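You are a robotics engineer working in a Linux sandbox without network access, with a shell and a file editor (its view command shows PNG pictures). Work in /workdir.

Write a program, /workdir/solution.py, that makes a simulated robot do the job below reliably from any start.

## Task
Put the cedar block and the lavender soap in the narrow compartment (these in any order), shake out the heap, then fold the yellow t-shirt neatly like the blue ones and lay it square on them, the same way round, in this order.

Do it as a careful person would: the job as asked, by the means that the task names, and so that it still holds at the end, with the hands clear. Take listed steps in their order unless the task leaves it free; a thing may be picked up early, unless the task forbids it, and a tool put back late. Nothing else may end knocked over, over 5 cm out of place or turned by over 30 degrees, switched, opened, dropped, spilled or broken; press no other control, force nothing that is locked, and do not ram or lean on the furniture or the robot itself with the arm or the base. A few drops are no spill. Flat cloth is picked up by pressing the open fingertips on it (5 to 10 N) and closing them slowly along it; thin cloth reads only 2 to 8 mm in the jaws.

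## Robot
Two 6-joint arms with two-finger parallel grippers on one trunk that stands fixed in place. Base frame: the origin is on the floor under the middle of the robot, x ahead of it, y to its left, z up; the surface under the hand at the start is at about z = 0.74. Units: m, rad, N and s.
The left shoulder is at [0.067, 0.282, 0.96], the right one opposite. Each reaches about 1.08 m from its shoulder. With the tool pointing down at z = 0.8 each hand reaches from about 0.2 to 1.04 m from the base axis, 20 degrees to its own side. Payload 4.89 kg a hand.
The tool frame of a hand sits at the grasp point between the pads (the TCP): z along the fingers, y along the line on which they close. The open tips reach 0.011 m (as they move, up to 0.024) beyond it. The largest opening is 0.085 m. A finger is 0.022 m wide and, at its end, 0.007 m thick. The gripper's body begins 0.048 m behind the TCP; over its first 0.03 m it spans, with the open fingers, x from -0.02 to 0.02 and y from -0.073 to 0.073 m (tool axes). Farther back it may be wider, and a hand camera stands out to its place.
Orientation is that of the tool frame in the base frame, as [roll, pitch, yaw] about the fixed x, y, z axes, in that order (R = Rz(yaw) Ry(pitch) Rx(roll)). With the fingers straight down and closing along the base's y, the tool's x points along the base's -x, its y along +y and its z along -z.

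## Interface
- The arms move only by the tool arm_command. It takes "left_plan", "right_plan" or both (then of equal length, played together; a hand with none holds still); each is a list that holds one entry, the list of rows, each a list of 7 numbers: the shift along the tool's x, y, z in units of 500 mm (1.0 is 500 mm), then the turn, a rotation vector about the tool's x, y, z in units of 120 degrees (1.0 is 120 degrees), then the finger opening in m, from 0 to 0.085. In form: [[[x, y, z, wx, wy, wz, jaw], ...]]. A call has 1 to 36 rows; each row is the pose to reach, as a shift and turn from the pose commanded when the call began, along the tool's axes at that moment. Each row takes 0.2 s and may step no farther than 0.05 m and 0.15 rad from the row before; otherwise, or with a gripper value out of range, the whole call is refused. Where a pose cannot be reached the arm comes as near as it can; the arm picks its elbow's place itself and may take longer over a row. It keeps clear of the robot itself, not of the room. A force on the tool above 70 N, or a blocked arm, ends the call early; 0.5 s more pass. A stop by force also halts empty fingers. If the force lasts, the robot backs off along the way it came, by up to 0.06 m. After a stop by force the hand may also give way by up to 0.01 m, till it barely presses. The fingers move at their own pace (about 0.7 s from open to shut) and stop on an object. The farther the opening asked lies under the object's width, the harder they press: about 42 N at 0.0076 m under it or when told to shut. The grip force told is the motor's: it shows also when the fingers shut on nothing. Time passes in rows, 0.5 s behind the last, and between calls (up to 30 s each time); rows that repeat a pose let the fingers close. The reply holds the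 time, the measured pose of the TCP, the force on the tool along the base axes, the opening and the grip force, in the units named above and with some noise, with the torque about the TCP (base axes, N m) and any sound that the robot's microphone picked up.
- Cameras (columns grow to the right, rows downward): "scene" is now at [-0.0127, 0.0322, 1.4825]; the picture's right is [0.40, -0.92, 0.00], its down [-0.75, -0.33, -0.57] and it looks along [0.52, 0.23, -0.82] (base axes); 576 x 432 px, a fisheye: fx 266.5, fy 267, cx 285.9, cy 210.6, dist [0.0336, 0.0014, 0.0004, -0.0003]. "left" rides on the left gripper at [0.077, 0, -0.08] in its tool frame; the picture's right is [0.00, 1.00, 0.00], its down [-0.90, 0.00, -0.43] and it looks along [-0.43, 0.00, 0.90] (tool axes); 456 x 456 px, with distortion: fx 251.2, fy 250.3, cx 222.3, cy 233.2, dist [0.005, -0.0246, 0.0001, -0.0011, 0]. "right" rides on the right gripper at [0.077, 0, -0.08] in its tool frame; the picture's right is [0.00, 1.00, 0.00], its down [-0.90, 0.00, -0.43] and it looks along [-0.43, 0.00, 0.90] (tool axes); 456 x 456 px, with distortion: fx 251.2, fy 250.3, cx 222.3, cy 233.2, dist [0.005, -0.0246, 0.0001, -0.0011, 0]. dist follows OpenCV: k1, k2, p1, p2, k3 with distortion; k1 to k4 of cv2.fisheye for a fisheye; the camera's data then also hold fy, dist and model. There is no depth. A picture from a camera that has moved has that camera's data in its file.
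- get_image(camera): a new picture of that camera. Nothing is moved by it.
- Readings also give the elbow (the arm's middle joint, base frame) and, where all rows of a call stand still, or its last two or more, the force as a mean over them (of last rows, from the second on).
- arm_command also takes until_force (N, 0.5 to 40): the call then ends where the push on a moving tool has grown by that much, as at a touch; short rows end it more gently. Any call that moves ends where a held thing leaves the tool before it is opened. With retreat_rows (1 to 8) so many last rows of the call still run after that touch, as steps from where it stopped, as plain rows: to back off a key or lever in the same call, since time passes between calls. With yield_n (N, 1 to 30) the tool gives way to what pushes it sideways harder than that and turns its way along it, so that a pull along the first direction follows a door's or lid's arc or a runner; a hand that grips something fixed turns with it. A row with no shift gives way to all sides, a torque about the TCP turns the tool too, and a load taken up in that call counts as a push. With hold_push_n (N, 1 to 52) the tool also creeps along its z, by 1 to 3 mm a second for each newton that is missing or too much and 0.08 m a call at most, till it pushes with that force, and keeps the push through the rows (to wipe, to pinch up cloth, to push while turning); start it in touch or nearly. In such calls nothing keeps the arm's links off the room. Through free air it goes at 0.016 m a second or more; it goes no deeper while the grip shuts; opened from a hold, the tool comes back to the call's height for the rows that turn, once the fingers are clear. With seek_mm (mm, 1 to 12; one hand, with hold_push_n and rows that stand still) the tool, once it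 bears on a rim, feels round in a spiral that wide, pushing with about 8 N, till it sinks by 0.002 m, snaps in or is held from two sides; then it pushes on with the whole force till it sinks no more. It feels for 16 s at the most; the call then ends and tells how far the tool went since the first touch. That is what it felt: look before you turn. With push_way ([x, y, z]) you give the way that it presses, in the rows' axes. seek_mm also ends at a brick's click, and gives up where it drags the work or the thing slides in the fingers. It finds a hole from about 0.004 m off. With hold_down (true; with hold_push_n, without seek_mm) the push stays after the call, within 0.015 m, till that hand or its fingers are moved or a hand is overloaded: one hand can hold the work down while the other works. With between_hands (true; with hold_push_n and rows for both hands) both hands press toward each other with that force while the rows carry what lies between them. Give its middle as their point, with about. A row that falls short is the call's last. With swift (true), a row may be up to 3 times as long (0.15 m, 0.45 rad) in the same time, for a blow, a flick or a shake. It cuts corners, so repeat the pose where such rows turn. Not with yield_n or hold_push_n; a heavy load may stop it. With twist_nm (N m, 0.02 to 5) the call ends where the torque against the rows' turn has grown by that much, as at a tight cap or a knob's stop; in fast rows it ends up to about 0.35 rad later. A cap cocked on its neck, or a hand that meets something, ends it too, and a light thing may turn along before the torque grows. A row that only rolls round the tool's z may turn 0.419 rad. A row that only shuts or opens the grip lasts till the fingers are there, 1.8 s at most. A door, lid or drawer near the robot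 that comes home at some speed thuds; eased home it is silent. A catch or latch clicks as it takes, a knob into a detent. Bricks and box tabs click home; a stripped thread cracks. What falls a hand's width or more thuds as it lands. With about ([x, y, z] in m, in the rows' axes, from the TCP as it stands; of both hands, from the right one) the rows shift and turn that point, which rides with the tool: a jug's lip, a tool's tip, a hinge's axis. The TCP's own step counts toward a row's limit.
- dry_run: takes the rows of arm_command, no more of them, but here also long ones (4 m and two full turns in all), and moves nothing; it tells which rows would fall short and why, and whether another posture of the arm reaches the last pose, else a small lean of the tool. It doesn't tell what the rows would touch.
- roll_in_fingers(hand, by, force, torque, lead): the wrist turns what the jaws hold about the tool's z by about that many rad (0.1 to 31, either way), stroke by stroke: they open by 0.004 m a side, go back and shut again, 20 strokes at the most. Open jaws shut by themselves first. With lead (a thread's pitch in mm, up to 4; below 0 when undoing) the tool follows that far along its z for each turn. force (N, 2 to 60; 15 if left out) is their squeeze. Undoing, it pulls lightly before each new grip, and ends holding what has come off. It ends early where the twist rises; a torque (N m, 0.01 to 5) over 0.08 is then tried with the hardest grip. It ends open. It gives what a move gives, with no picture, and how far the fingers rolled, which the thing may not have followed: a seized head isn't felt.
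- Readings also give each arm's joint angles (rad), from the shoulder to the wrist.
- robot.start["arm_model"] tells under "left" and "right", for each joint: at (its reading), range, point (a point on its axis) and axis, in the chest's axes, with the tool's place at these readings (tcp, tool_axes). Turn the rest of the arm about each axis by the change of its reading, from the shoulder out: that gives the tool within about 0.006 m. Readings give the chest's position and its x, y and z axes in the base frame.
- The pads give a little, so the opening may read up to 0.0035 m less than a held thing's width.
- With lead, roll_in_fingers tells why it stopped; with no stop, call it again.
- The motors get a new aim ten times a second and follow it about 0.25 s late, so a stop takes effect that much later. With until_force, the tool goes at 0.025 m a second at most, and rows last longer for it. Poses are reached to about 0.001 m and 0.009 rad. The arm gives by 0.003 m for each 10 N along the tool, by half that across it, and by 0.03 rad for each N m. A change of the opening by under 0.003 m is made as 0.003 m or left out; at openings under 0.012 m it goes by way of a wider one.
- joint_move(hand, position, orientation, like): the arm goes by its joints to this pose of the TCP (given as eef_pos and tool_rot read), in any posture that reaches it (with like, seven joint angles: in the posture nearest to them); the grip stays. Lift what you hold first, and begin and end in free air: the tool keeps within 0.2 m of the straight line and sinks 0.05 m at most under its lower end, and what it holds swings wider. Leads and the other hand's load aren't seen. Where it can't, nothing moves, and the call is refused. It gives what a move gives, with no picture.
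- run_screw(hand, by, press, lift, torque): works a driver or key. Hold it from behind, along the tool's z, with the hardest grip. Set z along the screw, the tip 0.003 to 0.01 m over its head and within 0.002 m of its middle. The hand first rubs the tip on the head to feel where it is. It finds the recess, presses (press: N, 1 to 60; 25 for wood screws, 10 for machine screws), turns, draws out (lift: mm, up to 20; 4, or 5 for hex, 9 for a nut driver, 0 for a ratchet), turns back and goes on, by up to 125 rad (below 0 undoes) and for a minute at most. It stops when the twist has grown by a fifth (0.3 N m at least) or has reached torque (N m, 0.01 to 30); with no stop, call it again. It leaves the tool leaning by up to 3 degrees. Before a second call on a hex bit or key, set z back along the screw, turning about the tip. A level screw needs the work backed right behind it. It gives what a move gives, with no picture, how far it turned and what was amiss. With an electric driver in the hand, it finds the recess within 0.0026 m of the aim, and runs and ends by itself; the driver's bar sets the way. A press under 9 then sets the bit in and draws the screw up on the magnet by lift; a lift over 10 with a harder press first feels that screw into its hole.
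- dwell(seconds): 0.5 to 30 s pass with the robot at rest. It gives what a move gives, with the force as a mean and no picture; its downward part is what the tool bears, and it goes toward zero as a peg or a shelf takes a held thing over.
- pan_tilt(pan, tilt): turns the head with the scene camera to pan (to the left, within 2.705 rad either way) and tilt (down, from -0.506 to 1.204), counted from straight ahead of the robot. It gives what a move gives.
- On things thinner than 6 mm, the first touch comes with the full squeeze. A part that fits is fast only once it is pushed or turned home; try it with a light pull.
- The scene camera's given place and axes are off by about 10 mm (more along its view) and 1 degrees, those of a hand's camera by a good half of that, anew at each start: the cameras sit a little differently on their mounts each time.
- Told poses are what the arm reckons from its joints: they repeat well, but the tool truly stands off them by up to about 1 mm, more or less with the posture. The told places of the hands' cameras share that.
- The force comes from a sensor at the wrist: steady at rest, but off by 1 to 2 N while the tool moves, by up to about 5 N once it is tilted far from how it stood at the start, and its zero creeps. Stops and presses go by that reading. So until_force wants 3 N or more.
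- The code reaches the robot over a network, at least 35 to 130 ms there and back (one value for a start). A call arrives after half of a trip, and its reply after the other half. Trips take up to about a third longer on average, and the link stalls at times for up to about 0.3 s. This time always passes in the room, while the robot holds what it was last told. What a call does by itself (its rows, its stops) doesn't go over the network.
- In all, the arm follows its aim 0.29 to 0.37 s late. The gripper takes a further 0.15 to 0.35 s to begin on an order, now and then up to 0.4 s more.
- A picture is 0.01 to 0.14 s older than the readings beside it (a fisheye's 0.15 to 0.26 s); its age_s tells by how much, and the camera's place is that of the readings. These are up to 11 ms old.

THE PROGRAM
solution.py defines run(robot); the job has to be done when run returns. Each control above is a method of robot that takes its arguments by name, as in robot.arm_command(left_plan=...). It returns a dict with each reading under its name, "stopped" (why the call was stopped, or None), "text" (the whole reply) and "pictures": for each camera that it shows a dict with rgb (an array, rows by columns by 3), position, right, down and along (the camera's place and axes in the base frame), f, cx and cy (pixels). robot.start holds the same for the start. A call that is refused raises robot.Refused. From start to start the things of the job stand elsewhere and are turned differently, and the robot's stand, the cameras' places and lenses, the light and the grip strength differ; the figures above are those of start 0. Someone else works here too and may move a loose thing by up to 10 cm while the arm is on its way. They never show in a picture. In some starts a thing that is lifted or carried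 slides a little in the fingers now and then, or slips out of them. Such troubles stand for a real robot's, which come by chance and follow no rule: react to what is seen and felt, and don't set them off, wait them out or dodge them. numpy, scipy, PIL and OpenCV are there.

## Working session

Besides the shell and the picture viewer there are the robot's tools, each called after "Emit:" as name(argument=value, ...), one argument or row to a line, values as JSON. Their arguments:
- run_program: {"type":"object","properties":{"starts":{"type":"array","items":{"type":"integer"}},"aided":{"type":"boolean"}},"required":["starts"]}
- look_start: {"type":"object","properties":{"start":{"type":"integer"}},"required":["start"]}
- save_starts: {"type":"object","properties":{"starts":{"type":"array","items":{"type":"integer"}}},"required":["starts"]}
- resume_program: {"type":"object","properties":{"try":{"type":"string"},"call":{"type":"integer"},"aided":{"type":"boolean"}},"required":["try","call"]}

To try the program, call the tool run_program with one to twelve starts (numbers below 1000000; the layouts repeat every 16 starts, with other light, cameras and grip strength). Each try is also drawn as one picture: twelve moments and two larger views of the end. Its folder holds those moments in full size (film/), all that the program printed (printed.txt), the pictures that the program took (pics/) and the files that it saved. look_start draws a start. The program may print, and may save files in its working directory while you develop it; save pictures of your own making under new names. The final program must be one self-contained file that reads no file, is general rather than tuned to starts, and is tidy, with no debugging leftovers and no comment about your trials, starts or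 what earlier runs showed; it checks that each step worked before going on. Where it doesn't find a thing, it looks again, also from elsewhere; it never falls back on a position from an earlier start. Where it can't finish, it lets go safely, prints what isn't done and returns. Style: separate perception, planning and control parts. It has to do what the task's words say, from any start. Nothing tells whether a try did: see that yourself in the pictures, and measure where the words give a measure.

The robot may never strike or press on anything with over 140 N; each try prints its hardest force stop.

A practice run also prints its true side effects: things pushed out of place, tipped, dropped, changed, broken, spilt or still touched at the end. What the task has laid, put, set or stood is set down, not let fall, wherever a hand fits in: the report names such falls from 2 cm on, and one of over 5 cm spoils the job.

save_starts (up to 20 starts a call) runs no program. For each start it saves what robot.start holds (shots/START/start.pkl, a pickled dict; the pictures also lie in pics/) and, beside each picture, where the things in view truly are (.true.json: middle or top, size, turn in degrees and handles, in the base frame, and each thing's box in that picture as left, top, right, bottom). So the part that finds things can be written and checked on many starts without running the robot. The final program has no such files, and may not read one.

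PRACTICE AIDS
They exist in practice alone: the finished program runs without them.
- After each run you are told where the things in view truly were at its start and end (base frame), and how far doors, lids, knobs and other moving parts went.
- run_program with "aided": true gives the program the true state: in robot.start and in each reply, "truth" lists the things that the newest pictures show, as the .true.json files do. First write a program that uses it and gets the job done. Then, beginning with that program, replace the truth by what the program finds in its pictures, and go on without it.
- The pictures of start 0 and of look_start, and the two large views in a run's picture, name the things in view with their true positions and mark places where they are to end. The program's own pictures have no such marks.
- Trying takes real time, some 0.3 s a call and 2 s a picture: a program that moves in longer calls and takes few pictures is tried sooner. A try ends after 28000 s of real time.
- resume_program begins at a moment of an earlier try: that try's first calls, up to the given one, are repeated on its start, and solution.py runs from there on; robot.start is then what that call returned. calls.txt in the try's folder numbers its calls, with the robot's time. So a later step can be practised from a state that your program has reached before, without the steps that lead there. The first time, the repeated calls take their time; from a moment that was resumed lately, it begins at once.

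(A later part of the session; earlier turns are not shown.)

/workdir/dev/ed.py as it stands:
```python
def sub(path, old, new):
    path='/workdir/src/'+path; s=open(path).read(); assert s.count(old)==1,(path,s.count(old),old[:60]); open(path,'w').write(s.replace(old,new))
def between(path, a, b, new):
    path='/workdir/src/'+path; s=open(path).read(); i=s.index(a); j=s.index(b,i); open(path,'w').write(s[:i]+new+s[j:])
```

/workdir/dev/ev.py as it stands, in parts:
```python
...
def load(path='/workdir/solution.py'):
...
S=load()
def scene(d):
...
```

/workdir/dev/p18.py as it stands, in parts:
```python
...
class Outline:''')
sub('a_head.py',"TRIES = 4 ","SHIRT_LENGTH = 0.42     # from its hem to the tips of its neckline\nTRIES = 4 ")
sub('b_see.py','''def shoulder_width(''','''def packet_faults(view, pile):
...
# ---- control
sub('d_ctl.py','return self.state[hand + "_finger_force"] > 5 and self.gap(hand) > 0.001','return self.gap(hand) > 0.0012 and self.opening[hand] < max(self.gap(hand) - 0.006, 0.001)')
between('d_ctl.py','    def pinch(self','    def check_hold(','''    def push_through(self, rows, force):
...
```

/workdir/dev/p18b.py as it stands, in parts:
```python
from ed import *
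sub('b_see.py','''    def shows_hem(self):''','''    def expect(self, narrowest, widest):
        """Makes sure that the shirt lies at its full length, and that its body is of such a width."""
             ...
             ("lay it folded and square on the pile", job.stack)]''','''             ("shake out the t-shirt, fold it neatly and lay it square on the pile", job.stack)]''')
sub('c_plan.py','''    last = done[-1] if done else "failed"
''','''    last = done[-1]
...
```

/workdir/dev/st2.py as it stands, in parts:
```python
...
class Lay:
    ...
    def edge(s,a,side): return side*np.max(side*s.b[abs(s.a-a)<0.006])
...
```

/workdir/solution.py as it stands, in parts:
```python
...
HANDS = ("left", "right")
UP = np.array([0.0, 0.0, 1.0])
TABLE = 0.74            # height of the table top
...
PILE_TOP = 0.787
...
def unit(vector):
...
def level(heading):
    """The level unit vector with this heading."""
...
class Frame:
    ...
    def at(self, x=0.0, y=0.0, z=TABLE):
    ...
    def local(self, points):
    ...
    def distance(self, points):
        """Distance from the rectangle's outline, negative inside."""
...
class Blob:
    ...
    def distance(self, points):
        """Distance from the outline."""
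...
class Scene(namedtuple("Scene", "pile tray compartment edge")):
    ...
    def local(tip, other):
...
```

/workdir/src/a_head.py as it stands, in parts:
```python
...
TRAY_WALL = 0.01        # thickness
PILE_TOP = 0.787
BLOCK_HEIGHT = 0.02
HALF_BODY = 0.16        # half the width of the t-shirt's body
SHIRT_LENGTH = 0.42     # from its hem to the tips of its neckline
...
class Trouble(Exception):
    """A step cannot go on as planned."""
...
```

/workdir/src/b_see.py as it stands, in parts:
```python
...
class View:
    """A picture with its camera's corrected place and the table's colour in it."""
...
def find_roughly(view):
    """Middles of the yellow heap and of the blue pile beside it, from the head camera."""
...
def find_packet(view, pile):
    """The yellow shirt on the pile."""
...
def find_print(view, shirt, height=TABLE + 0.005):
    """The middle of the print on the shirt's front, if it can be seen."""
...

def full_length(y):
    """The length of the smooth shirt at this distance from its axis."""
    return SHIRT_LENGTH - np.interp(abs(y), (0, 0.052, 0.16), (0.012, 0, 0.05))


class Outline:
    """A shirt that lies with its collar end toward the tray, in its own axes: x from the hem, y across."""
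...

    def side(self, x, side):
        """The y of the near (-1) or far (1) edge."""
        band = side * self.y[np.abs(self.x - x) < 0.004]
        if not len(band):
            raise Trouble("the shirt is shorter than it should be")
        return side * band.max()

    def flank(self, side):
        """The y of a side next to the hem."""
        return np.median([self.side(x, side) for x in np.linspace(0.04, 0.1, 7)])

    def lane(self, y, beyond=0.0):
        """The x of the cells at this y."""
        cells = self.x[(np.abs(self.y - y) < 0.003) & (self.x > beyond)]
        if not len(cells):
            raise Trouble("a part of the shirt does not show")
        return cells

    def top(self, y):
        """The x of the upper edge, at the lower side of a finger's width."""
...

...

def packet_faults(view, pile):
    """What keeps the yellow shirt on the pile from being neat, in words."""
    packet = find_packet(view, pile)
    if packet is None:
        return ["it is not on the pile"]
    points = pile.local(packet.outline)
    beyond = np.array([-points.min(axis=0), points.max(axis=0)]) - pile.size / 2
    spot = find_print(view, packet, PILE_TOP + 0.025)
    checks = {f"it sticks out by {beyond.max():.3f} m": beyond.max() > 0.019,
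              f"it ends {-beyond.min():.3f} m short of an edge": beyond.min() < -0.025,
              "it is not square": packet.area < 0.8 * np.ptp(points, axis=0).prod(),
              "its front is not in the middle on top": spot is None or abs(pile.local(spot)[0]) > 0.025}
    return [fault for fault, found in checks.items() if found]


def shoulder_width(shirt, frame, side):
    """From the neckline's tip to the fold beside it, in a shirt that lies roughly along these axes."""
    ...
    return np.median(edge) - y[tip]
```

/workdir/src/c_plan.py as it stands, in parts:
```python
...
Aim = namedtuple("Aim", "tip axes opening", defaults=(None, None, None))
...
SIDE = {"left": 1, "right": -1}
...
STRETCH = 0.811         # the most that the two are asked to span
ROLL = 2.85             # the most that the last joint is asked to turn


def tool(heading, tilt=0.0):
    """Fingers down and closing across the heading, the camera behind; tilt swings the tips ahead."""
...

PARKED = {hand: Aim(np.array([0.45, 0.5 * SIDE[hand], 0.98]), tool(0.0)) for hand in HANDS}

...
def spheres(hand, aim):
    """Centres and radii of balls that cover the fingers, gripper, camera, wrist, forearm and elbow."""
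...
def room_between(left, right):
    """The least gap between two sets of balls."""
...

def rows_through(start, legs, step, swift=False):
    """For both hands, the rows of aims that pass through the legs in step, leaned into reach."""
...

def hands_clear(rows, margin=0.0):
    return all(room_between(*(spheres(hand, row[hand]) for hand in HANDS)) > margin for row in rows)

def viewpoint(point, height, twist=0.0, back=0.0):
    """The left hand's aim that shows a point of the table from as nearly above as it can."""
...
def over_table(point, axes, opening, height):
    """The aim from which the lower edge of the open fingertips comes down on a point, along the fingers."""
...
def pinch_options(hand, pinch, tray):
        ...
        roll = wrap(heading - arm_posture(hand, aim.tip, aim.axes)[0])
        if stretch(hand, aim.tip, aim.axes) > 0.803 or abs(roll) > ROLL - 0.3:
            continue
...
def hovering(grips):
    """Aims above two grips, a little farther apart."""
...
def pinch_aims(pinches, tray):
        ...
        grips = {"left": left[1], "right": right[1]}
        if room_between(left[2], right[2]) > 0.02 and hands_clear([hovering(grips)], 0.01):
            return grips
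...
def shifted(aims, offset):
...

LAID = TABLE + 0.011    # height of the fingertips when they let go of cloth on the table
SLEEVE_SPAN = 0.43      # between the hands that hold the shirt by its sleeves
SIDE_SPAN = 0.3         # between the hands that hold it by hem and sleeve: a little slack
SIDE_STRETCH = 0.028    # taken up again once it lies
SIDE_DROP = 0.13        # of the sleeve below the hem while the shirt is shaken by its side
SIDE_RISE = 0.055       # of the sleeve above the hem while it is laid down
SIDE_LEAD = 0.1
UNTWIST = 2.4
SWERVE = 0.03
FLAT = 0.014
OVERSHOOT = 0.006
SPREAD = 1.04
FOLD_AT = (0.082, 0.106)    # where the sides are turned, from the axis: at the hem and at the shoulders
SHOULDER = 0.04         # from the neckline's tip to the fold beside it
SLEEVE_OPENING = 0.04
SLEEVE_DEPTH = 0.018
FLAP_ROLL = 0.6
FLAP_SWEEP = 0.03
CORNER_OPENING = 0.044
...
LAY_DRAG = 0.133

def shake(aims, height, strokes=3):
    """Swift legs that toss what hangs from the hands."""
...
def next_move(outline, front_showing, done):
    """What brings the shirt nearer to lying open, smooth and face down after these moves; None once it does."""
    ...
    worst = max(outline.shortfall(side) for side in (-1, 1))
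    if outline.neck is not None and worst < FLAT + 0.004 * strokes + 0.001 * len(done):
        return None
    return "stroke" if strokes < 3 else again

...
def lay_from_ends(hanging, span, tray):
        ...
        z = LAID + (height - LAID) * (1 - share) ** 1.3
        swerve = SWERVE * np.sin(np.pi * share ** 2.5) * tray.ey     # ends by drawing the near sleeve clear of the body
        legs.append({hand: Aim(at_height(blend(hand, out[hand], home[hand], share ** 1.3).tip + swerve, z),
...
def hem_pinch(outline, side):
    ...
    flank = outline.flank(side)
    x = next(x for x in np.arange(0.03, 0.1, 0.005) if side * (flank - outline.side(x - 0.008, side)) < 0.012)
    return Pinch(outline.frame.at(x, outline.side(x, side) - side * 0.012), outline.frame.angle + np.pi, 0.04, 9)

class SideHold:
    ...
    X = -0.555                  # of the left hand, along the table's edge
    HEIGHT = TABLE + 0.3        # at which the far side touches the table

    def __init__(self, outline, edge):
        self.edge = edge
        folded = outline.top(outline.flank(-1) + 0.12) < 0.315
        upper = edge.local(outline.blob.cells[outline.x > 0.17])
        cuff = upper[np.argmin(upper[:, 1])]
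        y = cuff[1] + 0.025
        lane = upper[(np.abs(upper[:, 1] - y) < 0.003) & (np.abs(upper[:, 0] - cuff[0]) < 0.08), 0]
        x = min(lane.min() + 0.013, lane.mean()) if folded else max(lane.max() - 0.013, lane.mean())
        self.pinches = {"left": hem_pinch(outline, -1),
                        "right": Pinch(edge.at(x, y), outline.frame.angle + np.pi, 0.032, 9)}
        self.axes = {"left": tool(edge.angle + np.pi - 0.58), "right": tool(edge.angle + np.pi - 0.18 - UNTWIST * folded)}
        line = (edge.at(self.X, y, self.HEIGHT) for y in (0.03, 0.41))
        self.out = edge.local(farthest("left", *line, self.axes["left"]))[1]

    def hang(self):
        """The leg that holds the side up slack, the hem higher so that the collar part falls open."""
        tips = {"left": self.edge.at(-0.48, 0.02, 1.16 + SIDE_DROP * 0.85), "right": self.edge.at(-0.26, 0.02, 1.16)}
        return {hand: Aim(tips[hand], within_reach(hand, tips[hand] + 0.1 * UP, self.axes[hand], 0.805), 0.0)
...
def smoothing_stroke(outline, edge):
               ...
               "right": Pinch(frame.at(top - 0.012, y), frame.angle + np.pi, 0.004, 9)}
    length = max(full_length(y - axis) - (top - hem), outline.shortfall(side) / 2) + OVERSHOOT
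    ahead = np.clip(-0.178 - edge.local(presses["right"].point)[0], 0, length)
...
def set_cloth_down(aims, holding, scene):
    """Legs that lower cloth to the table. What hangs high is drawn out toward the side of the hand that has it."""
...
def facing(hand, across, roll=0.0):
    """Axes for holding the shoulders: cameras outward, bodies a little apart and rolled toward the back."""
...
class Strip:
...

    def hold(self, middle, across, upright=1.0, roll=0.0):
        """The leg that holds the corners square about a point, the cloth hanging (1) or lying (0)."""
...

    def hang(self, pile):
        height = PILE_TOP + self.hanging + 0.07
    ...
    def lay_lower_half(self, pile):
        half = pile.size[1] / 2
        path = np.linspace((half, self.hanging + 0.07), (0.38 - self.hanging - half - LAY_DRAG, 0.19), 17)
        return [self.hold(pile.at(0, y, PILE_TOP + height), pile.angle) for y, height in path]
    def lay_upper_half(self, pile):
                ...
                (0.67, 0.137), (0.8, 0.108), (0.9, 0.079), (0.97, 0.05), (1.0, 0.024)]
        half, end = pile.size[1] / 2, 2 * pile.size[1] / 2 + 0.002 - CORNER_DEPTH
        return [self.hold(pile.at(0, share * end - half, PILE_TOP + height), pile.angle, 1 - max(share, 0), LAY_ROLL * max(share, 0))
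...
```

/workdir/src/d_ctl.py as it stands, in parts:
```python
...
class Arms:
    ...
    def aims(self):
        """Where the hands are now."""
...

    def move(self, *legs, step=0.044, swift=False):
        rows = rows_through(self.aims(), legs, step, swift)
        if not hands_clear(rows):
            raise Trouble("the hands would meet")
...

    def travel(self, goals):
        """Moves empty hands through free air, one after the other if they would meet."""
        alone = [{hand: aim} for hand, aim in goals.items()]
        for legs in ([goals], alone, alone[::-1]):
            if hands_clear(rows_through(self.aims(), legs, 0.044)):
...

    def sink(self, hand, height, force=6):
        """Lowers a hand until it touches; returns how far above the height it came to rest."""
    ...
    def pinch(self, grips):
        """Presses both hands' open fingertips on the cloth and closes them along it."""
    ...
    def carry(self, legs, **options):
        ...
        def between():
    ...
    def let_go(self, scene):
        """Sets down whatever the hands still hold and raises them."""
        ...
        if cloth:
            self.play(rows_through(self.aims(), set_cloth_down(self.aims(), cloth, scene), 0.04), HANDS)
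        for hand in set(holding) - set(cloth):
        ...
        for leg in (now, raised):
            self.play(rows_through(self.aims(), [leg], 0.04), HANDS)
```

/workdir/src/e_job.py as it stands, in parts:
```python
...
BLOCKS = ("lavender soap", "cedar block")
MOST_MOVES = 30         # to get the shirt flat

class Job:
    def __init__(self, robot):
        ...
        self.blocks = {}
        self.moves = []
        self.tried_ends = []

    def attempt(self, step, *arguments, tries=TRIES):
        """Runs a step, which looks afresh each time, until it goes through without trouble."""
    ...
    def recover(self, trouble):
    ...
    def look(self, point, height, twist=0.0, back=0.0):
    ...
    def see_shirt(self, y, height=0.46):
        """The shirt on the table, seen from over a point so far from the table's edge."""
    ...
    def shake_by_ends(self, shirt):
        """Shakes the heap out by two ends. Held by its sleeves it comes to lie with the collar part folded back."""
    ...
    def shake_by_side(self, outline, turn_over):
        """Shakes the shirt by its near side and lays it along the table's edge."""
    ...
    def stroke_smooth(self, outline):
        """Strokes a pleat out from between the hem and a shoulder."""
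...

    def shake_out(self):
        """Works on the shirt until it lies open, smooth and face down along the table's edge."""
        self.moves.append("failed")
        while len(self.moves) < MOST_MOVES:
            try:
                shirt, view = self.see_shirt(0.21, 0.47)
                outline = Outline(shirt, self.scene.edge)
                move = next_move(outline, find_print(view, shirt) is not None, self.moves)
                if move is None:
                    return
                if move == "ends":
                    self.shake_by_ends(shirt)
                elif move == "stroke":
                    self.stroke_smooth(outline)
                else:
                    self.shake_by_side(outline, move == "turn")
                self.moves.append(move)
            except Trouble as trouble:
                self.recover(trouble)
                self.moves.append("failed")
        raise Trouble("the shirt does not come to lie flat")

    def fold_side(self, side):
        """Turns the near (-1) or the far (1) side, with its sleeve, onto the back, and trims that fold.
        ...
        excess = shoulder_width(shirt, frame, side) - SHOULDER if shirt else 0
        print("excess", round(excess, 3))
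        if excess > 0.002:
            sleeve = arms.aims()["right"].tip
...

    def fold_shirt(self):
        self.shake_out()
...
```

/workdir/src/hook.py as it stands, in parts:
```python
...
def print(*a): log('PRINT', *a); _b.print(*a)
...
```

```bash
cd /workdir/runs/018_start114; grep -n "22[0-9]\.[0-9]" calls.txt | cut -c1-400 | head; ls pics | tail -20; cat pics/$(ls pics | grep left.json | tail -8 | head -1)
```

```text
117:117 220.3 s arm_command
118:118 221.6 s arm_command
119:119 224.2 s arm_command
120:120 226.4 s arm_command
121:121 227.3 s arm_command
122:122 229.3 s arm_command
123:123 229.3 s get_image
150_left.json
150_left.png
152_left.json
152_left.png
160_scene.json
160_scene.png
162_scene.json
162_scene.png
164_scene.json
164_scene.png
168_left.json
168_left.png
172_left.json
172_left.png
174_left.json
174_left.png
176_left.json
176_left.png
178_scene.json
178_scene.png
{"position": [0.6659, 0.0973, 1.1805], "right": [0.4746, 0.8803, -0.0024], "down": [0.86, -0.463, 0.2145], "along": [0.1876, -0.1038, -0.9768], "f": 251.2, "cx": 222.3, "cy": 233.2, "fy": 250.3, "dist": [0.005, -0.0246, 0.0001, -0.0011, 0], "model": "radial", "age_s": 0.109}
```

```bash
cd /workdir; ls runs/018_start113/film | head -20; python - <<'E'
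import cv2,numpy as np,glob
ims=[]
for s in (113,114,116,125):
    fs=sorted(glob.glob(f'runs/018_start{s}/film/*'))
    im=cv2.imread(fs[1]); print(fs[1],im.shape); ims.append(cv2.resize(im,(800,int(800*im.shape[0]/im.shape[1]))))
cv2.imwrite('pics/s.png',np.vstack([np.hstack(ims[:2]),np.hstack(ims[2:])]))
E
```

```text
00_0s.png
01_7s.png
02_13s.png
03_28s.png
04_33s.png
05_38s.png
06_44s.png
07_50s.png
08_55s.png
09_66s.png
10_70s.png
11_70s.png
runs/018_start113/film/01_7s.png (400, 640, 3)
runs/018_start114/film/01_19s.png (400, 640, 3)
runs/018_start116/film/01_26s.png (400, 640, 3)
runs/018_start125/film/01_25s.png (400, 640, 3)
```

View /workdir/pics/s.png

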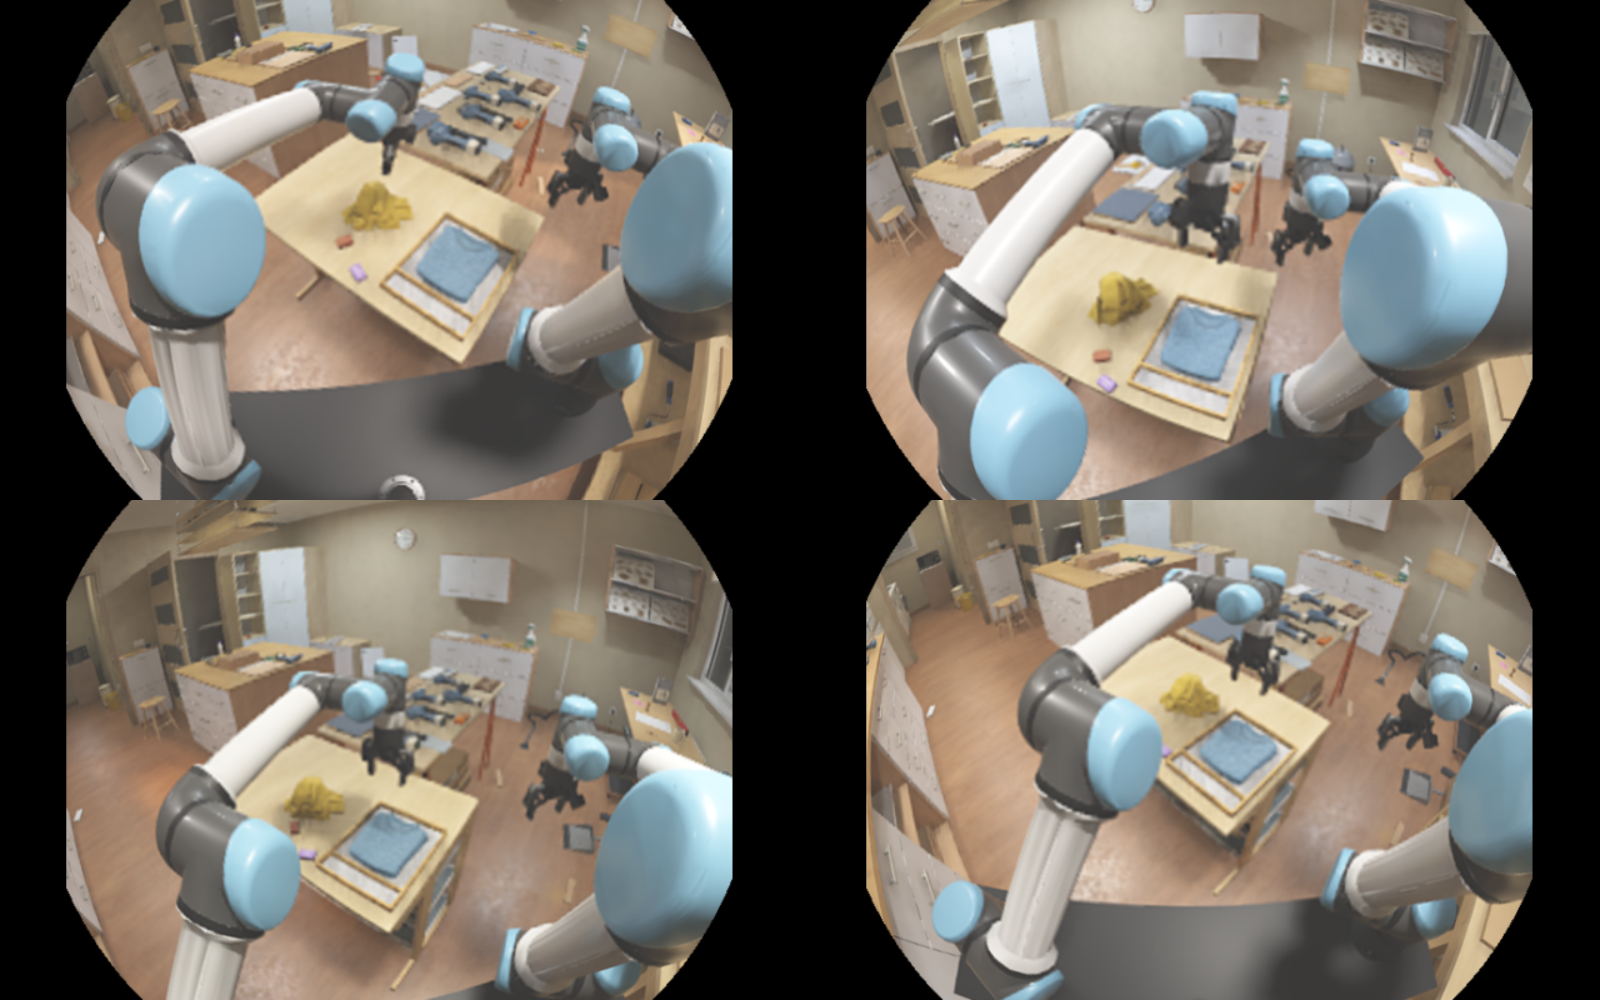

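```bash
cd /workdir/dev; cat > pk.py <<'E'
from ev import *
import pickle
for P in [(0.45,-0.5,0.98),(0.42,-0.6,0.98),(0.4,-0.64,0.98),(0.45,-0.62,0.98)]:
    out=[]
    for k in range(16):
        st=pickle.load(open(f'/workdir/shots/{k}/start.pkl','rb'))
        heap,pile=S.find_roughly(S.View(st['pictures']['scene']))
        pile=pile+np.array([0.0,-0.015,0])
        b=(heap+pile)/2
        stations = [(b, 0.46, 0.3, 0.05), (b, 0.3, 0, 0.22), (heap, 0.36, -1.2, 0.1), (heap, 0.4, 0.9, 0.1),(pile, 0.37, 1.2, 0), (pile, 0.46, 0, 0), (pile, 0.37, -1.2, 0),(pile,0.37,0,0),(pile,0.41,-0.9,0),(pile,0.45,0.9,0)]
        r=S.spheres('right',S.Aim(np.array(P),S.tool(0.0),0.085))
        out.append([S.room_between(S.spheres('left',S.viewpoint(*s)),r) for s in stations])
    print(P); print(np.round(np.min(out,axis=0),3)); print(np.round(np.min(out,axis=1),3))
E
python pk.py
```

```text
(0.45, -0.5, 0.98)
[ 0.246  0.288  0.285  0.352  0.117  0.113 -0.008  0.088  0.029  0.133]
[ 0.07   0.006 -0.008  0.133  0.211  0.12   0.232  0.099  0.236  0.231
  0.125  0.134  0.135  0.177  0.106  0.113]
(0.42, -0.6, 0.98)
[0.272 0.32  0.279 0.339 0.22  0.181 0.073 0.166 0.107 0.222]
[0.151 0.086 0.073 0.21  0.256 0.198 0.259 0.175 0.262 0.26  0.195 0.209
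 0.211 0.246 0.187 0.191]
(0.4, -0.64, 0.98)
[0.273 0.315 0.281 0.339 0.246 0.165 0.108 0.198 0.113 0.245]
[0.155 0.121 0.108 0.214 0.256 0.203 0.261 0.209 0.264 0.262 0.181 0.231
 0.231 0.247 0.173 0.177]
(0.45, -0.62, 0.98)
[0.293 0.326 0.302 0.357 0.228 0.166 0.09  0.172 0.111 0.228]
[0.156 0.101 0.09  0.216 0.275 0.205 0.281 0.179 0.283 0.281 0.186 0.214
 0.215 0.256 0.176 0.18 ]
```

```bash
cd /workdir/dev; python fin.py 018 112 114 115 116 117 118 119 120 122 125 126; grep -h Edges ../runs/018_*/printed.txt
```

```text
Edges: [-0.092  0.096 -0.112  0.12 ]
Edges: [-0.09   0.102 -0.112  0.122]
Edges: [-0.092  0.09  -0.108  0.12 ]
Edges: [-0.102  0.09  -0.11   0.122]
Edges: [-0.096  0.102 -0.108  0.124]
Edges: [-0.098  0.094 -0.112  0.106]
Edges: [-0.09   0.096 -0.112  0.118]
Edges: [-0.112  0.094 -0.118  0.102]
Edges: [-0.112  0.092 -0.112  0.118]
Edges: [-0.1    0.088 -0.106  0.12 ]
Edges: [-0.086  0.104 -0.102  0.12 ]
```

View /workdir/pics/s.png

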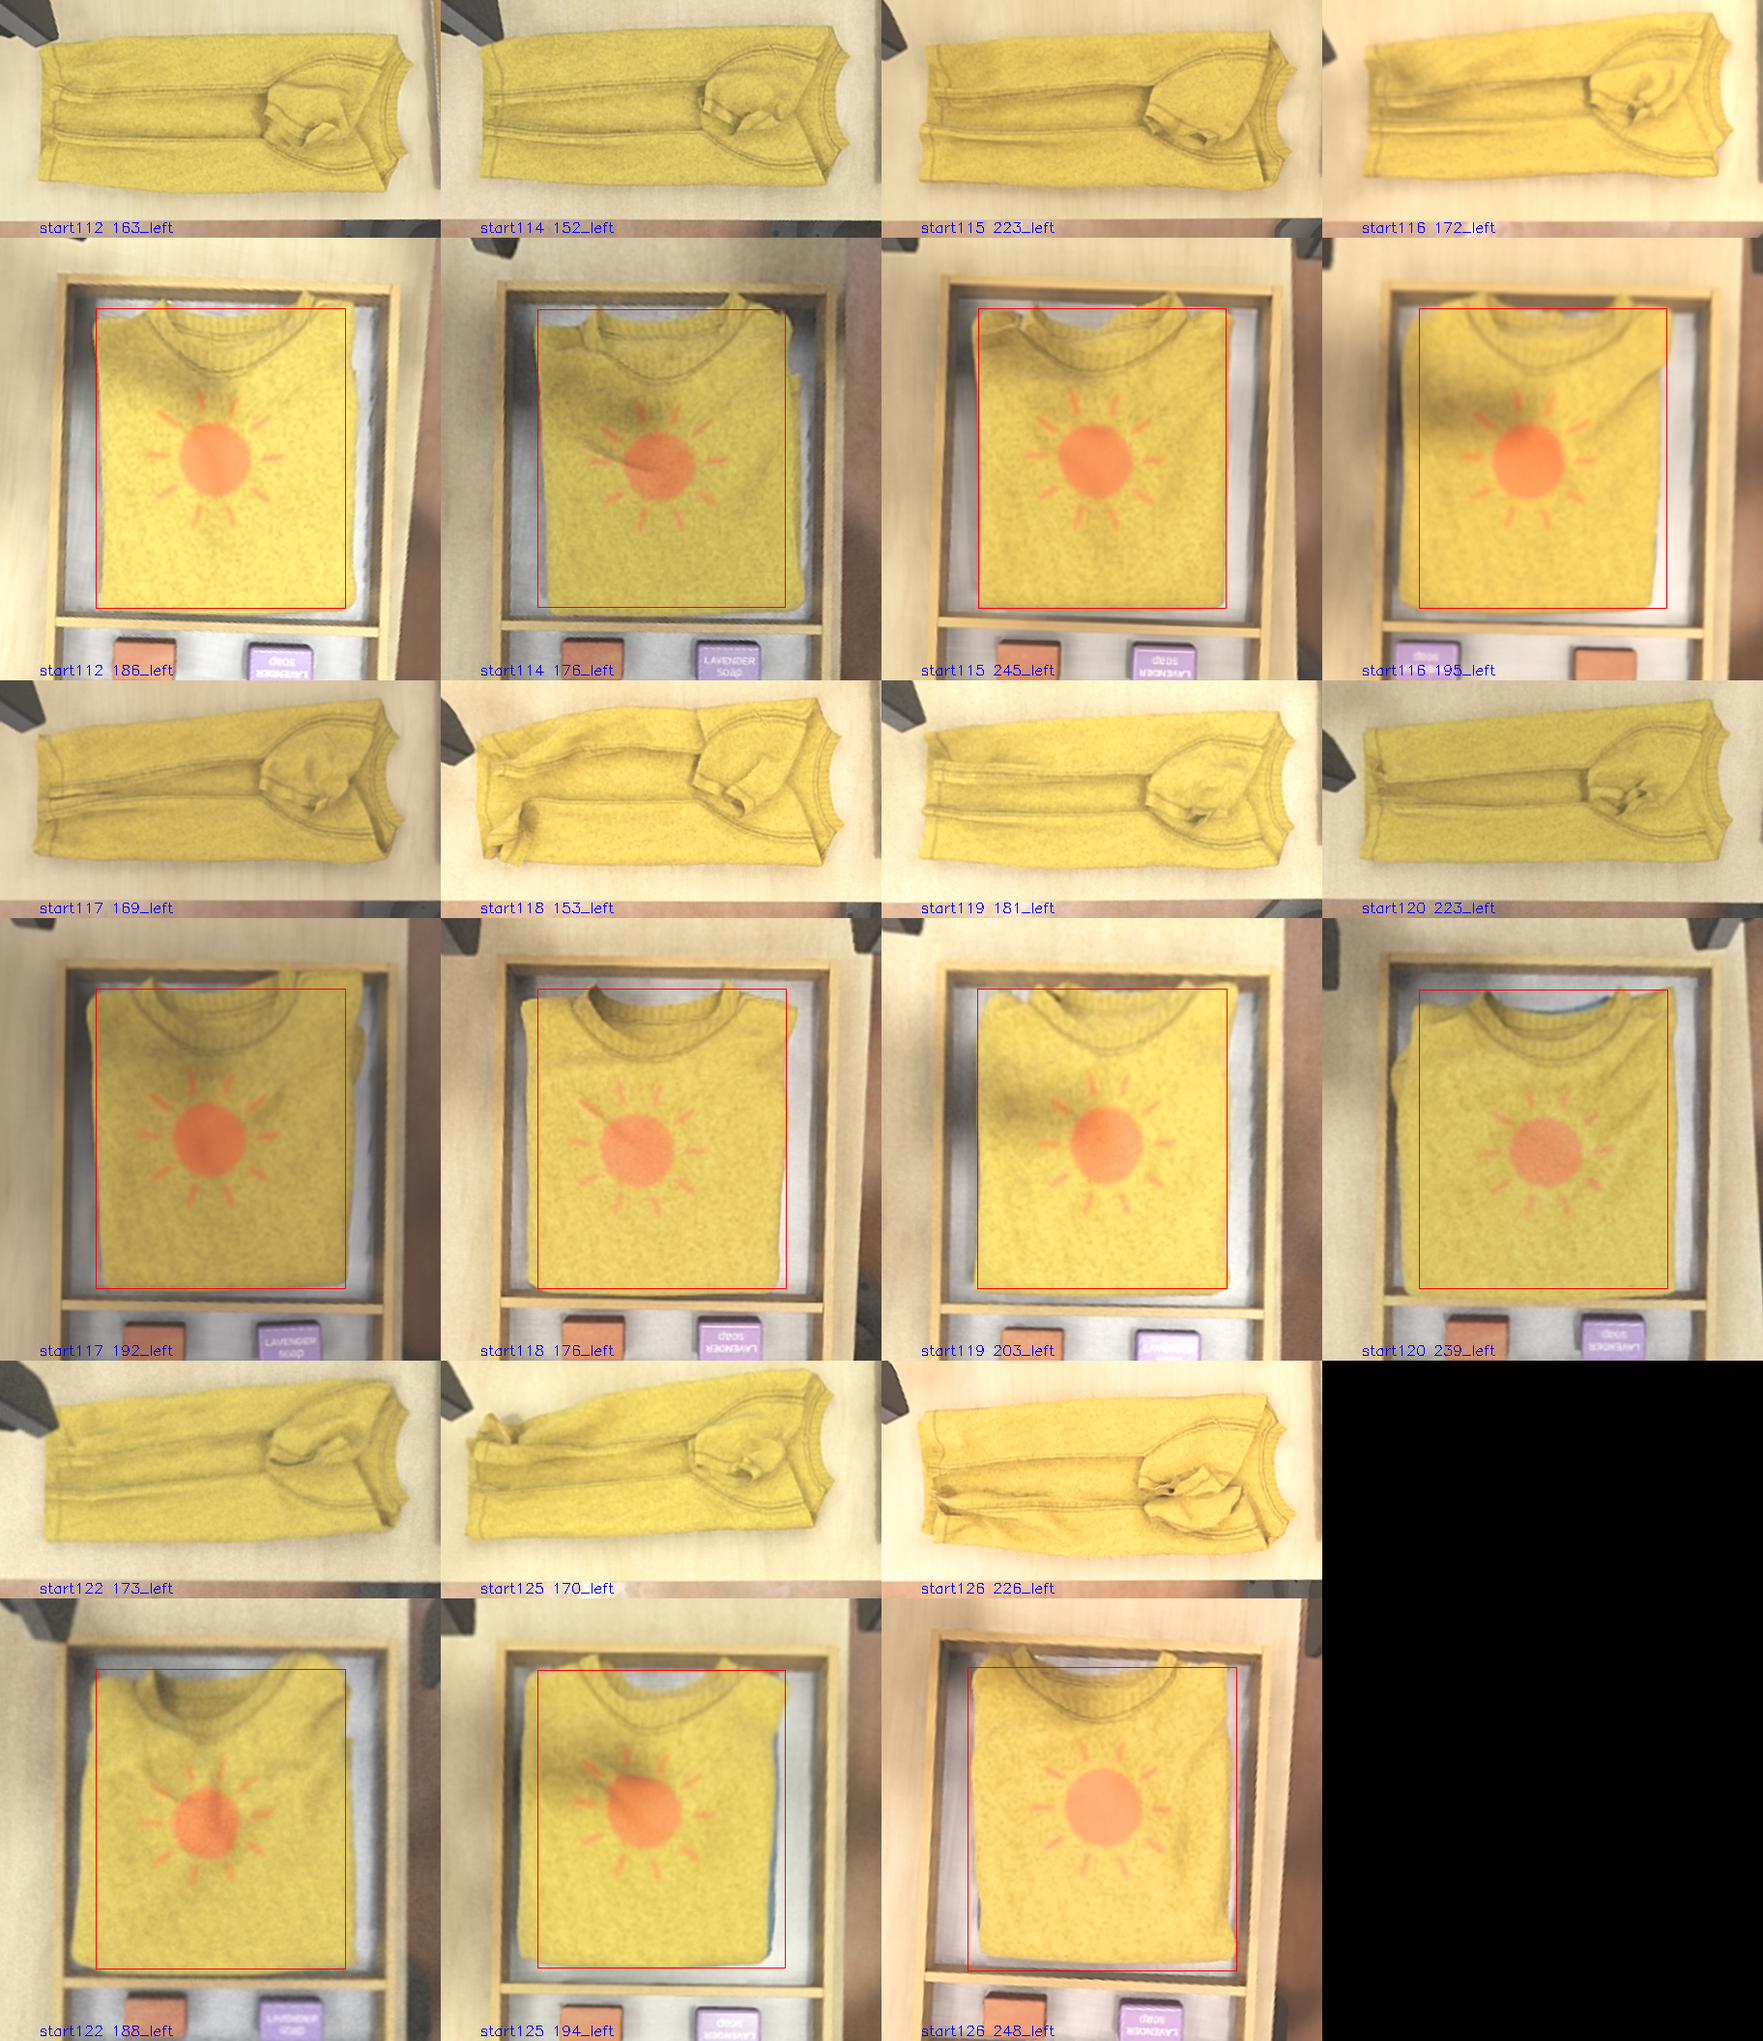

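```bash
cd /workdir; for s in 112 120 122; do grep TRUE runs/018_start$s/log.txt | tail -1 | cut -c1-300; done; python - <<'E'
import json
t=json.load(open('/workdir/shots/0/pics/000_scene.true.json'))
for th in t['things']:
    if 'shirt' in th['name'] or 'tray' in th['name']: print(json.dumps(th)[:900])
print([k for k in t])
E
for s in 112 114 115 116 117 118 119 120 122 125 126; do echo $s $(grep "lay_strip n=1 {'hold" runs/018_start$s/log.txt | grep -o "gap [0-9.]*" | tr '\n' ' ') $(grep moves runs/018_start$s/printed.txt); done
```

```text
   TRUE  [-0.015  0.067  0.795] [0.053 0.068 0.795] [0.088 0.052 0.804] [-0.06   0.042  0.799] [0.008 0.107 0.788] open 0.29 top 0.823 corners [-0.093  0.1  ] [-0.088 -0.111] [ 0.095 -0.101] [0.09 0.11]
   TRUE  [-0.084  0.078  0.792] [0.024 0.061 0.796] [0.002 0.049 0.799] [-0.015  0.04   0.798] [0.009 0.093 0.788] open 0.29 top 0.826 corners [-0.092  0.099] [-0.102 -0.107] [ 0.094 -0.11 ] [0.092 0.108]
   TRUE  [-0.089  0.08   0.788] [0.031 0.058 0.795] [0.035 0.064 0.796] [-0.031  0.015  0.805] [0.004 0.105 0.788] open 0.29 top 0.825 corners [-0.087  0.099] [-0.11  -0.101] [ 0.09  -0.109] [0.087 0.101]
{"name": "yellow t-shirt", "centre": [0.794, 0.017, 0.772], "corners": [[0.818, 0.137, 0.743], [0.762, 0.126, 0.744], [0.74, -0.098, 0.748], [0.83, -0.085, 0.742]], "top_z": 0.851, "own_corners": [[0.736, 0.072, 0.741], [0.792, 0.025, 0.741], [0.755, -0.086, 0.741], [0.812, 0.11, 0.741]], "lies_open": 0.21, "neck": [0.834, -0.059, 0.745], "box": [338, 138, 395, 186]}
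{"name": "folded blue t-shirt", "centre": [0.514, -0.208, 0.776], "size": [0.189, 0.229, 0.021], "yaw": -131.0, "tilt": 0, "foot_top_z": [0.766, 0.787], "box": [375, 208, 446, 276]}
{"name": "folded blue t-shirt", "centre": [0.52, -0.217, 0.755], "size": [0.189, 0.229, 0.021], "yaw": -132.0, "tilt": 0, "foot_top_z": [0.743, 0.767], "box": [374, 232, 444, 278]}
{"name": "wardrobe tray", "centre": [0.493, -0.192, 0.755], "size": [0.27, 0.34, 0.03], "yaw": -132.0, "tilt": 0, "foot_top_z": [0.74, 0.77], "box": [341, 196, 463, 308]}
['time_s', 'things']
112 gap 0.0040 gap 0.0059 moves ends side stroke
114 gap 0.0040 gap 0.0043 moves ends side stroke
115 gap 0.0040 gap 0.0044 moves ends side stroke stroke stroke side stroke stroke stroke side
116 gap 0.0035 gap 0.0035 moves ends side stroke stroke
117 gap 0.0045 gap 0.0053 moves failed ends side stroke
118 gap 0.0036 gap 0.0036 moves ends side stroke
119 gap 0.0036 gap 0.0024 moves ends side stroke stroke stroke side
120 gap 0.0032 gap 0.0040 moves ends side stroke stroke stroke side stroke stroke stroke side
122 gap 0.0031 gap 0.0047 moves failed ends side stroke
125 gap 0.0041 gap 0.0032 moves ends side stroke stroke
126 gap 0.0045 gap 0.0036 moves ends failed ends side stroke stroke turn side
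```

```bash
cd /workdir/dev; cp ../solution.py sol018.py; python - <<'E'
from ed import *
# parking and travel
sub('c_plan.py','PARKED = {hand: Aim(np.array([0.45, 0.5 * SIDE[hand], 0.98]), tool(0.0)) for hand in HANDS}',
 'PARKED = {"left": Aim(np.array([0.45, 0.5, 0.98]), tool(0.0)), "right": Aim(np.array([0.44, -0.62, 0.98]), tool(0.0))}')
sub('c_plan.py','def rows_through(start, legs, step, swift=False):','def rows_through(start, legs, step=STEP, swift=False):')
sub('c_plan.py','ROLL = 2.85             # the most that the last joint is asked to turn\n','ROLL = 2.55             # the most that the last joint is turned for a pinch\nSTEP = 0.044            # of a row through free air\n')
sub('c_plan.py','abs(roll) > ROLL - 0.3','abs(roll) > ROLL')
between('c_plan.py','def hands_clear(','def viewpoint(','''def least_room(rows):
    return min(room_between(*(spheres(hand, row[hand]) for hand in HANDS)) for row in rows)


def free_way(start, goals):
    """Legs for empty hands: together if they stay well apart, else in the order that leaves most room."""
    alone = [{hand: aim} for hand, aim in goals.items()]
    ways = ([goals], alone, alone[::-1], [{hand: PARKED[hand] for hand in goals}, goals])
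    return max(ways, key=lambda legs: round(min(least_room(rows_through(start, legs)), 0.06), 3))


''')
sub('c_plan.py','hands_clear([hovering(grips)], 0.01)','least_room([hovering(grips)]) > 0.02')
sub('d_ctl.py','def move(self, *legs, step=0.044, swift=False):','def move(self, *legs, step=STEP, swift=False):')
sub('d_ctl.py','if not hands_clear(rows):','if least_room(rows) < 0:')
between('d_ctl.py','    def travel(','    def sink(','''    def travel(self, goals):
        self.move(*free_way(self.aims(), goals))

''')
sub('d_ctl.py','set_cloth_down(self.aims(), cloth, scene), 0.04)','set_cloth_down(self.aims(), cloth, scene))')
sub('d_ctl.py','rows_through(self.aims(), [leg], 0.04)','rows_through(self.aims(), [leg])')
# constants
between('c_plan.py','LAID = TABLE','def shake(','''LAID = TABLE + 0.011    # height of the fingertips when they let go of cloth on the table
SLEEVE_SPAN = 0.43      # between the hands that hold the shirt by its sleeves
SIDE_SPAN = 0.3         # between the hands that hold it by hem and sleeve: a little slack
SIDE_STRETCH = 0.028    # taken up again once it lies
FLAT = 0.008            # the length that pleats may take from a shirt that counts as smooth
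FOLD_AT = (0.082, 0.106)    # where the sides are turned, from the axis: at the hem and at the shoulders
SHOULDER = 0.04         # from the neckline's tip to the fold beside it
CORNER_OPENING = 0.044  # of the fingers that pinch the folded shoulders
CORNER_DEPTH = 0.032    # of the lower finger, from the shoulder's edge
SPREAD = 1.04           # of the held shoulders, to keep the cloth between them straight


''')
sub('c_plan.py','''    if outline.neck is not None and worst < FLAT + 0.004 * strokes + 0.001 * len(done):
        return None
''','''    if worst < FLAT + 0.004 * strokes + 0.001 * len(done):
        if outline.neck is not None:
            return None
        if strokes:     # a tip of the neckline is tucked under, which stroking does not mend
            return again
''')
sub('c_plan.py','swerve = SWERVE * np.sin(np.pi * share ** 2.5) * tray.ey     # ends by drawing the near sleeve clear of the body','swerve = 0.03 * np.sin(np.pi * share ** 2.5) * tray.ey      # draws the near sleeve clear of the body')
sub('c_plan.py','''    HEIGHT = TABLE + 0.3        # at which the far side touches the table
''','''    HEIGHT = TABLE + 0.3        # at which the far side touches the table
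    RISE = 0.055                # of the sleeve above the hem while the shirt is laid down
''')
sub('c_plan.py','''        self.axes = {"left": tool(edge.angle + np.pi - 0.58), "right": tool(edge.angle + np.pi - 0.18 - UNTWIST * folded)}
''','''        self.axes = {"left": tool(edge.angle + np.pi - 0.58),
                     "right": tool(edge.angle + np.pi - (2.58 if folded else 0.18))}
''')
sub('c_plan.py','1.16 + SIDE_DROP * 0.85','1.27')
s=open('/workdir/src/c_plan.py').read().replace('SIDE_RISE','self.RISE').replace('SIDE_LEAD','0.1').replace('+ OVERSHOOT','+ 0.01').replace('SLEEVE_DEPTH','0.018').replace('SLEEVE_OPENING','0.04').replace('FLAP_ROLL','0.6').replace('0.38 - self.hanging - half - LAY_DRAG','0.247 - self.hanging - half')
open('/workdir/src/c_plan.py','w').write(s)
between('c_plan.py','        half, end = pile.size[1] / 2, 2 *','XXXX','') if False else None
s=open('/workdir/src/c_plan.py').read()
i=s.index('        half, end = pile.size[1] / 2, 2 *')
s=s[:i]+'''        half, run = pile.size[1] / 2, pile.size[1] + 0.002 - CORNER_DEPTH
        return [self.hold(pile.at(0, share * run - half, PILE_TOP + height), pile.angle, max(share, 0))
                for share, height in path]


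def packet_grips(packet, pile):
    """Aims for two places side by side on the shirt where it lies on the pile."""
    x, y = pile.local(packet.cells).T
    on_pile = pile.distance(packet.cells) < -0.012
    grips = {}
    for hand in HANDS:
        nearest = np.argmin(np.hypot(x + 0.075 * SIDE[hand], y - 0.08) + ~on_pile)
        grips[hand] = over_table(packet.cells[nearest], facing(hand, pile.angle), 0.04, 0.0)
    return shifted(grips, (PILE_TOP + 0.02 - TABLE) * UP)


'''
open('/workdir/src/c_plan.py','w').write(s)
between('c_plan.py','    def hold(self, middle','    def hang(self, pile)','''    def hold(self, middle, across, lying=0.0):
        """The leg that holds the corners square about a point, the cloth hanging (0) or lying (1)."""
        along = unit((1 - lying) * UP + lying * level(across + np.pi / 2))
        return {hand: Aim(middle + x * along + y * level(across), facing(hand, across, 0.6 * lying))
                for hand, (x, y) in self.held.items()}

''')
s=open('/workdir/src/e_job.py').read().replace('FLAP_SWEEP','0.03').replace('        print("excess", round(excess, 3))\n','')
open('/workdir/src/e_job.py','w').write(s)
E
grep -n "hands_clear" /workdir/src/*.py; sed -n '/def stack/,$p' /workdir/src/e_job.py
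```

```text
    def stack(self):
        """Folds the shirt onto the pile, from the start again if it comes apart, and measures how it lies."""
        self.attempt(self.fold_shirt)
        pile = self.scene.pile
        view = self.look(pile.origin, 0.4)
        x, y = pile.local(find_packet(view, pile).outline).T
        print("Edges:", np.round([x.min(), x.max(), y.min(), y.max()], 3))
        faults = packet_faults(view, pile)
        self.arms.travel(PARKED)
        if faults:
            raise Trouble(" and ".join(faults))


def run(robot):
    job = Job(robot)
    steps = [("find the things", lambda: job.attempt(job.survey)),
             ("put the block and the soap in the narrow compartment", job.stow_blocks),
             ("shake out the t-shirt, fold it neatly and lay it square on the pile", job.stack)]
    for index, (_, step) in enumerate(steps):
        try:
            step()
        except Trouble as trouble:
            job.arms.let_go(job.scene)
            print(f"Stopped: {trouble}. Not done:", "; ".join(name for name, _ in steps[index:]))
            return
    print("Done.")
```

```bash
cd /workdir/dev; python - <<'E'
from ed import *
sub('e_job.py','MOST_MOVES = 30 ','MOST_MOVES = 24 ')
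sub('e_job.py','''        self.moves = []
        self.tried_ends = []
''','''        self.tried_ends = []
''')
between('e_job.py','    def shake_out(self):','    def fold_side(','''    def shake_out(self):
        """Works on the shirt until it lies open, smooth and face down along the table's edge."""
        moves, self.tried_ends = ["failed"], []
        while len(moves) < MOST_MOVES:
            try:
                shirt, view = self.see_shirt(0.21, 0.47)
                outline = Outline(shirt, self.scene.edge)
                move = next_move(outline, find_print(view, shirt) is not None, moves)
                if move is None:
                    return
                if move == "ends":
                    self.shake_by_ends(shirt)
                elif move == "stroke":
                    self.stroke_smooth(outline)
                else:
                    self.shake_by_side(outline, move == "turn")
                moves.append(move)
            except Trouble as trouble:
                self.recover(trouble)
                moves.append("failed")
        raise Trouble("the shirt does not come to lie flat")

''')
s=open('/workdir/src/e_job.py').read()
s=s[:s.index('    def fold_shirt(self):')]+'''    def clear_pile(self):
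        """Takes the shirt back to the table if it lies on the pile."""
        arms, pile = self.arms, self.scene.pile
        packet = find_packet(self.look(pile.origin, 0.4), pile)
        if packet and np.mean(pile.distance(packet.cells) < 0) * packet.area > 0.006:
            arms.pinch(packet_grips(packet, pile))
            arms.carry([shifted(arms.aims(), 0.46 * UP)], step=0.03)
            arms.let_go(self.scene)

    def fold_shirt(self):
        """Shakes the shirt out, folds it onto the pile and measures how it lies there."""
        self.attempt(self.clear_pile)
        self.shake_out()
        for side in (-1, 1):
            self.attempt(self.fold_side, side, tries=3)
        self.attempt(self.lay_strip, tries=3)
        faults = packet_faults(self.look(self.scene.pile.origin, 0.4), self.scene.pile)
        if faults:
            raise Trouble("the folded shirt " + " and ".join(faults))


def run(robot):
    job = Job(robot)
    steps = [("find the things", lambda: job.attempt(job.survey)),
             ("put the block and the soap in the narrow compartment", job.stow_blocks),
             ("shake out the t-shirt, fold it neatly and lay it square on the pile", lambda: job.attempt(job.fold_shirt)),
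             ("take the hands away", lambda: job.arms.travel(PARKED))]
    for index, (_, step) in enumerate(steps):
        try:
            step()
        except Trouble as trouble:
            print(f"Stopped: {trouble}. Not done:", "; ".join(name for name, _ in steps[index:]))
            with contextlib.suppress(Trouble):
                job.arms.let_go(job.scene)
            return
    print("Done.")
'''
open('/workdir/src/e_job.py','w').write(s)
between('b_see.py','def packet_faults','def shoulder_width','''def packet_faults(view, pile):
    """What keeps the yellow shirt on the pile from being neat, in words."""
    packet = find_packet(view, pile)
    if packet is None:
        return ["is not on the pile"]
    points = pile.local(packet.outline)
    beyond = np.array([-points.min(axis=0), points.max(axis=0)]) - (pile.size / 2 + PILE_ROUNDING)
    spot = find_print(view, packet, PILE_TOP + 0.025)
    checks = {f"sticks out by {beyond.max():.3f} m": beyond.max() > 0.016,
              f"ends {-beyond.min():.3f} m short of an edge": beyond.min() < -0.025,
              "is not square": packet.area < 0.8 * np.ptp(points, axis=0).prod(),
              "does not show its front in the middle": spot is None or abs(pile.local(spot)[0]) > 0.025}
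    return [fault for fault, found in checks.items() if found]


''')
sub('a_head.py','PILE_TOP = 0.787\n','PILE_TOP = 0.787\nPILE_ROUNDING = 0.005   # by which its sides stand out beyond its top\n')
sub('c_plan.py','''    x = next(x for x in np.arange(0.03, 0.1, 0.005) if side * (flank - outline.side(x - 0.008, side)) < 0.012)
''','''    x = next((x for x in np.arange(0.03, 0.1, 0.005) if side * (flank - outline.side(x - 0.008, side)) < 0.012), 0.1)
''')
sub('c_plan.py','''        upper = edge.local(outline.blob.cells[outline.x > 0.17])
''','''        upper = edge.local(some(outline.blob.cells[outline.x > 0.17]))
''')
sub('c_plan.py','''        lane = upper[(np.abs(upper[:, 1] - y) < 0.003) & (np.abs(upper[:, 0] - cuff[0]) < 0.08), 0]
''','''        lane = some(upper[(np.abs(upper[:, 1] - y) < 0.003) & (np.abs(upper[:, 0] - cuff[0]) < 0.08), 0])
''')
between('b_see.py','    def side(self, x, side):','    def flank(','''    def side(self, x, side):
        """The y of the near (-1) or far (1) edge."""
        return side * np.max(side * some(self.y[np.abs(self.x - x) < 0.004]))

''')
between('b_see.py','    def lane(self, y','    def top(','''    def lane(self, y, beyond=0.0):
        """The x of the cells at this y."""
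        return some(self.x[(np.abs(self.y - y) < 0.003) & (self.x > beyond)])

''')
sub('b_see.py','def full_length(y):','''def some(cells):
    if not len(cells):
        raise Trouble("a part of the shirt does not show")
    return cells


def full_length(y):''')
E
grep -n "shows_hem\|def attempt" -A8 /workdir/src/e_job.py | head -30
```

```text
19:    def attempt(self, step, *arguments, tries=TRIES):
20-        """Runs a step, which looks afresh each time, until it goes through without trouble."""
21-        for _ in range(tries):
22-            try:
23-                return step(*arguments)
24-            except Trouble as trouble:
25-                last = trouble
26-                self.recover(trouble)
27-        raise last
```

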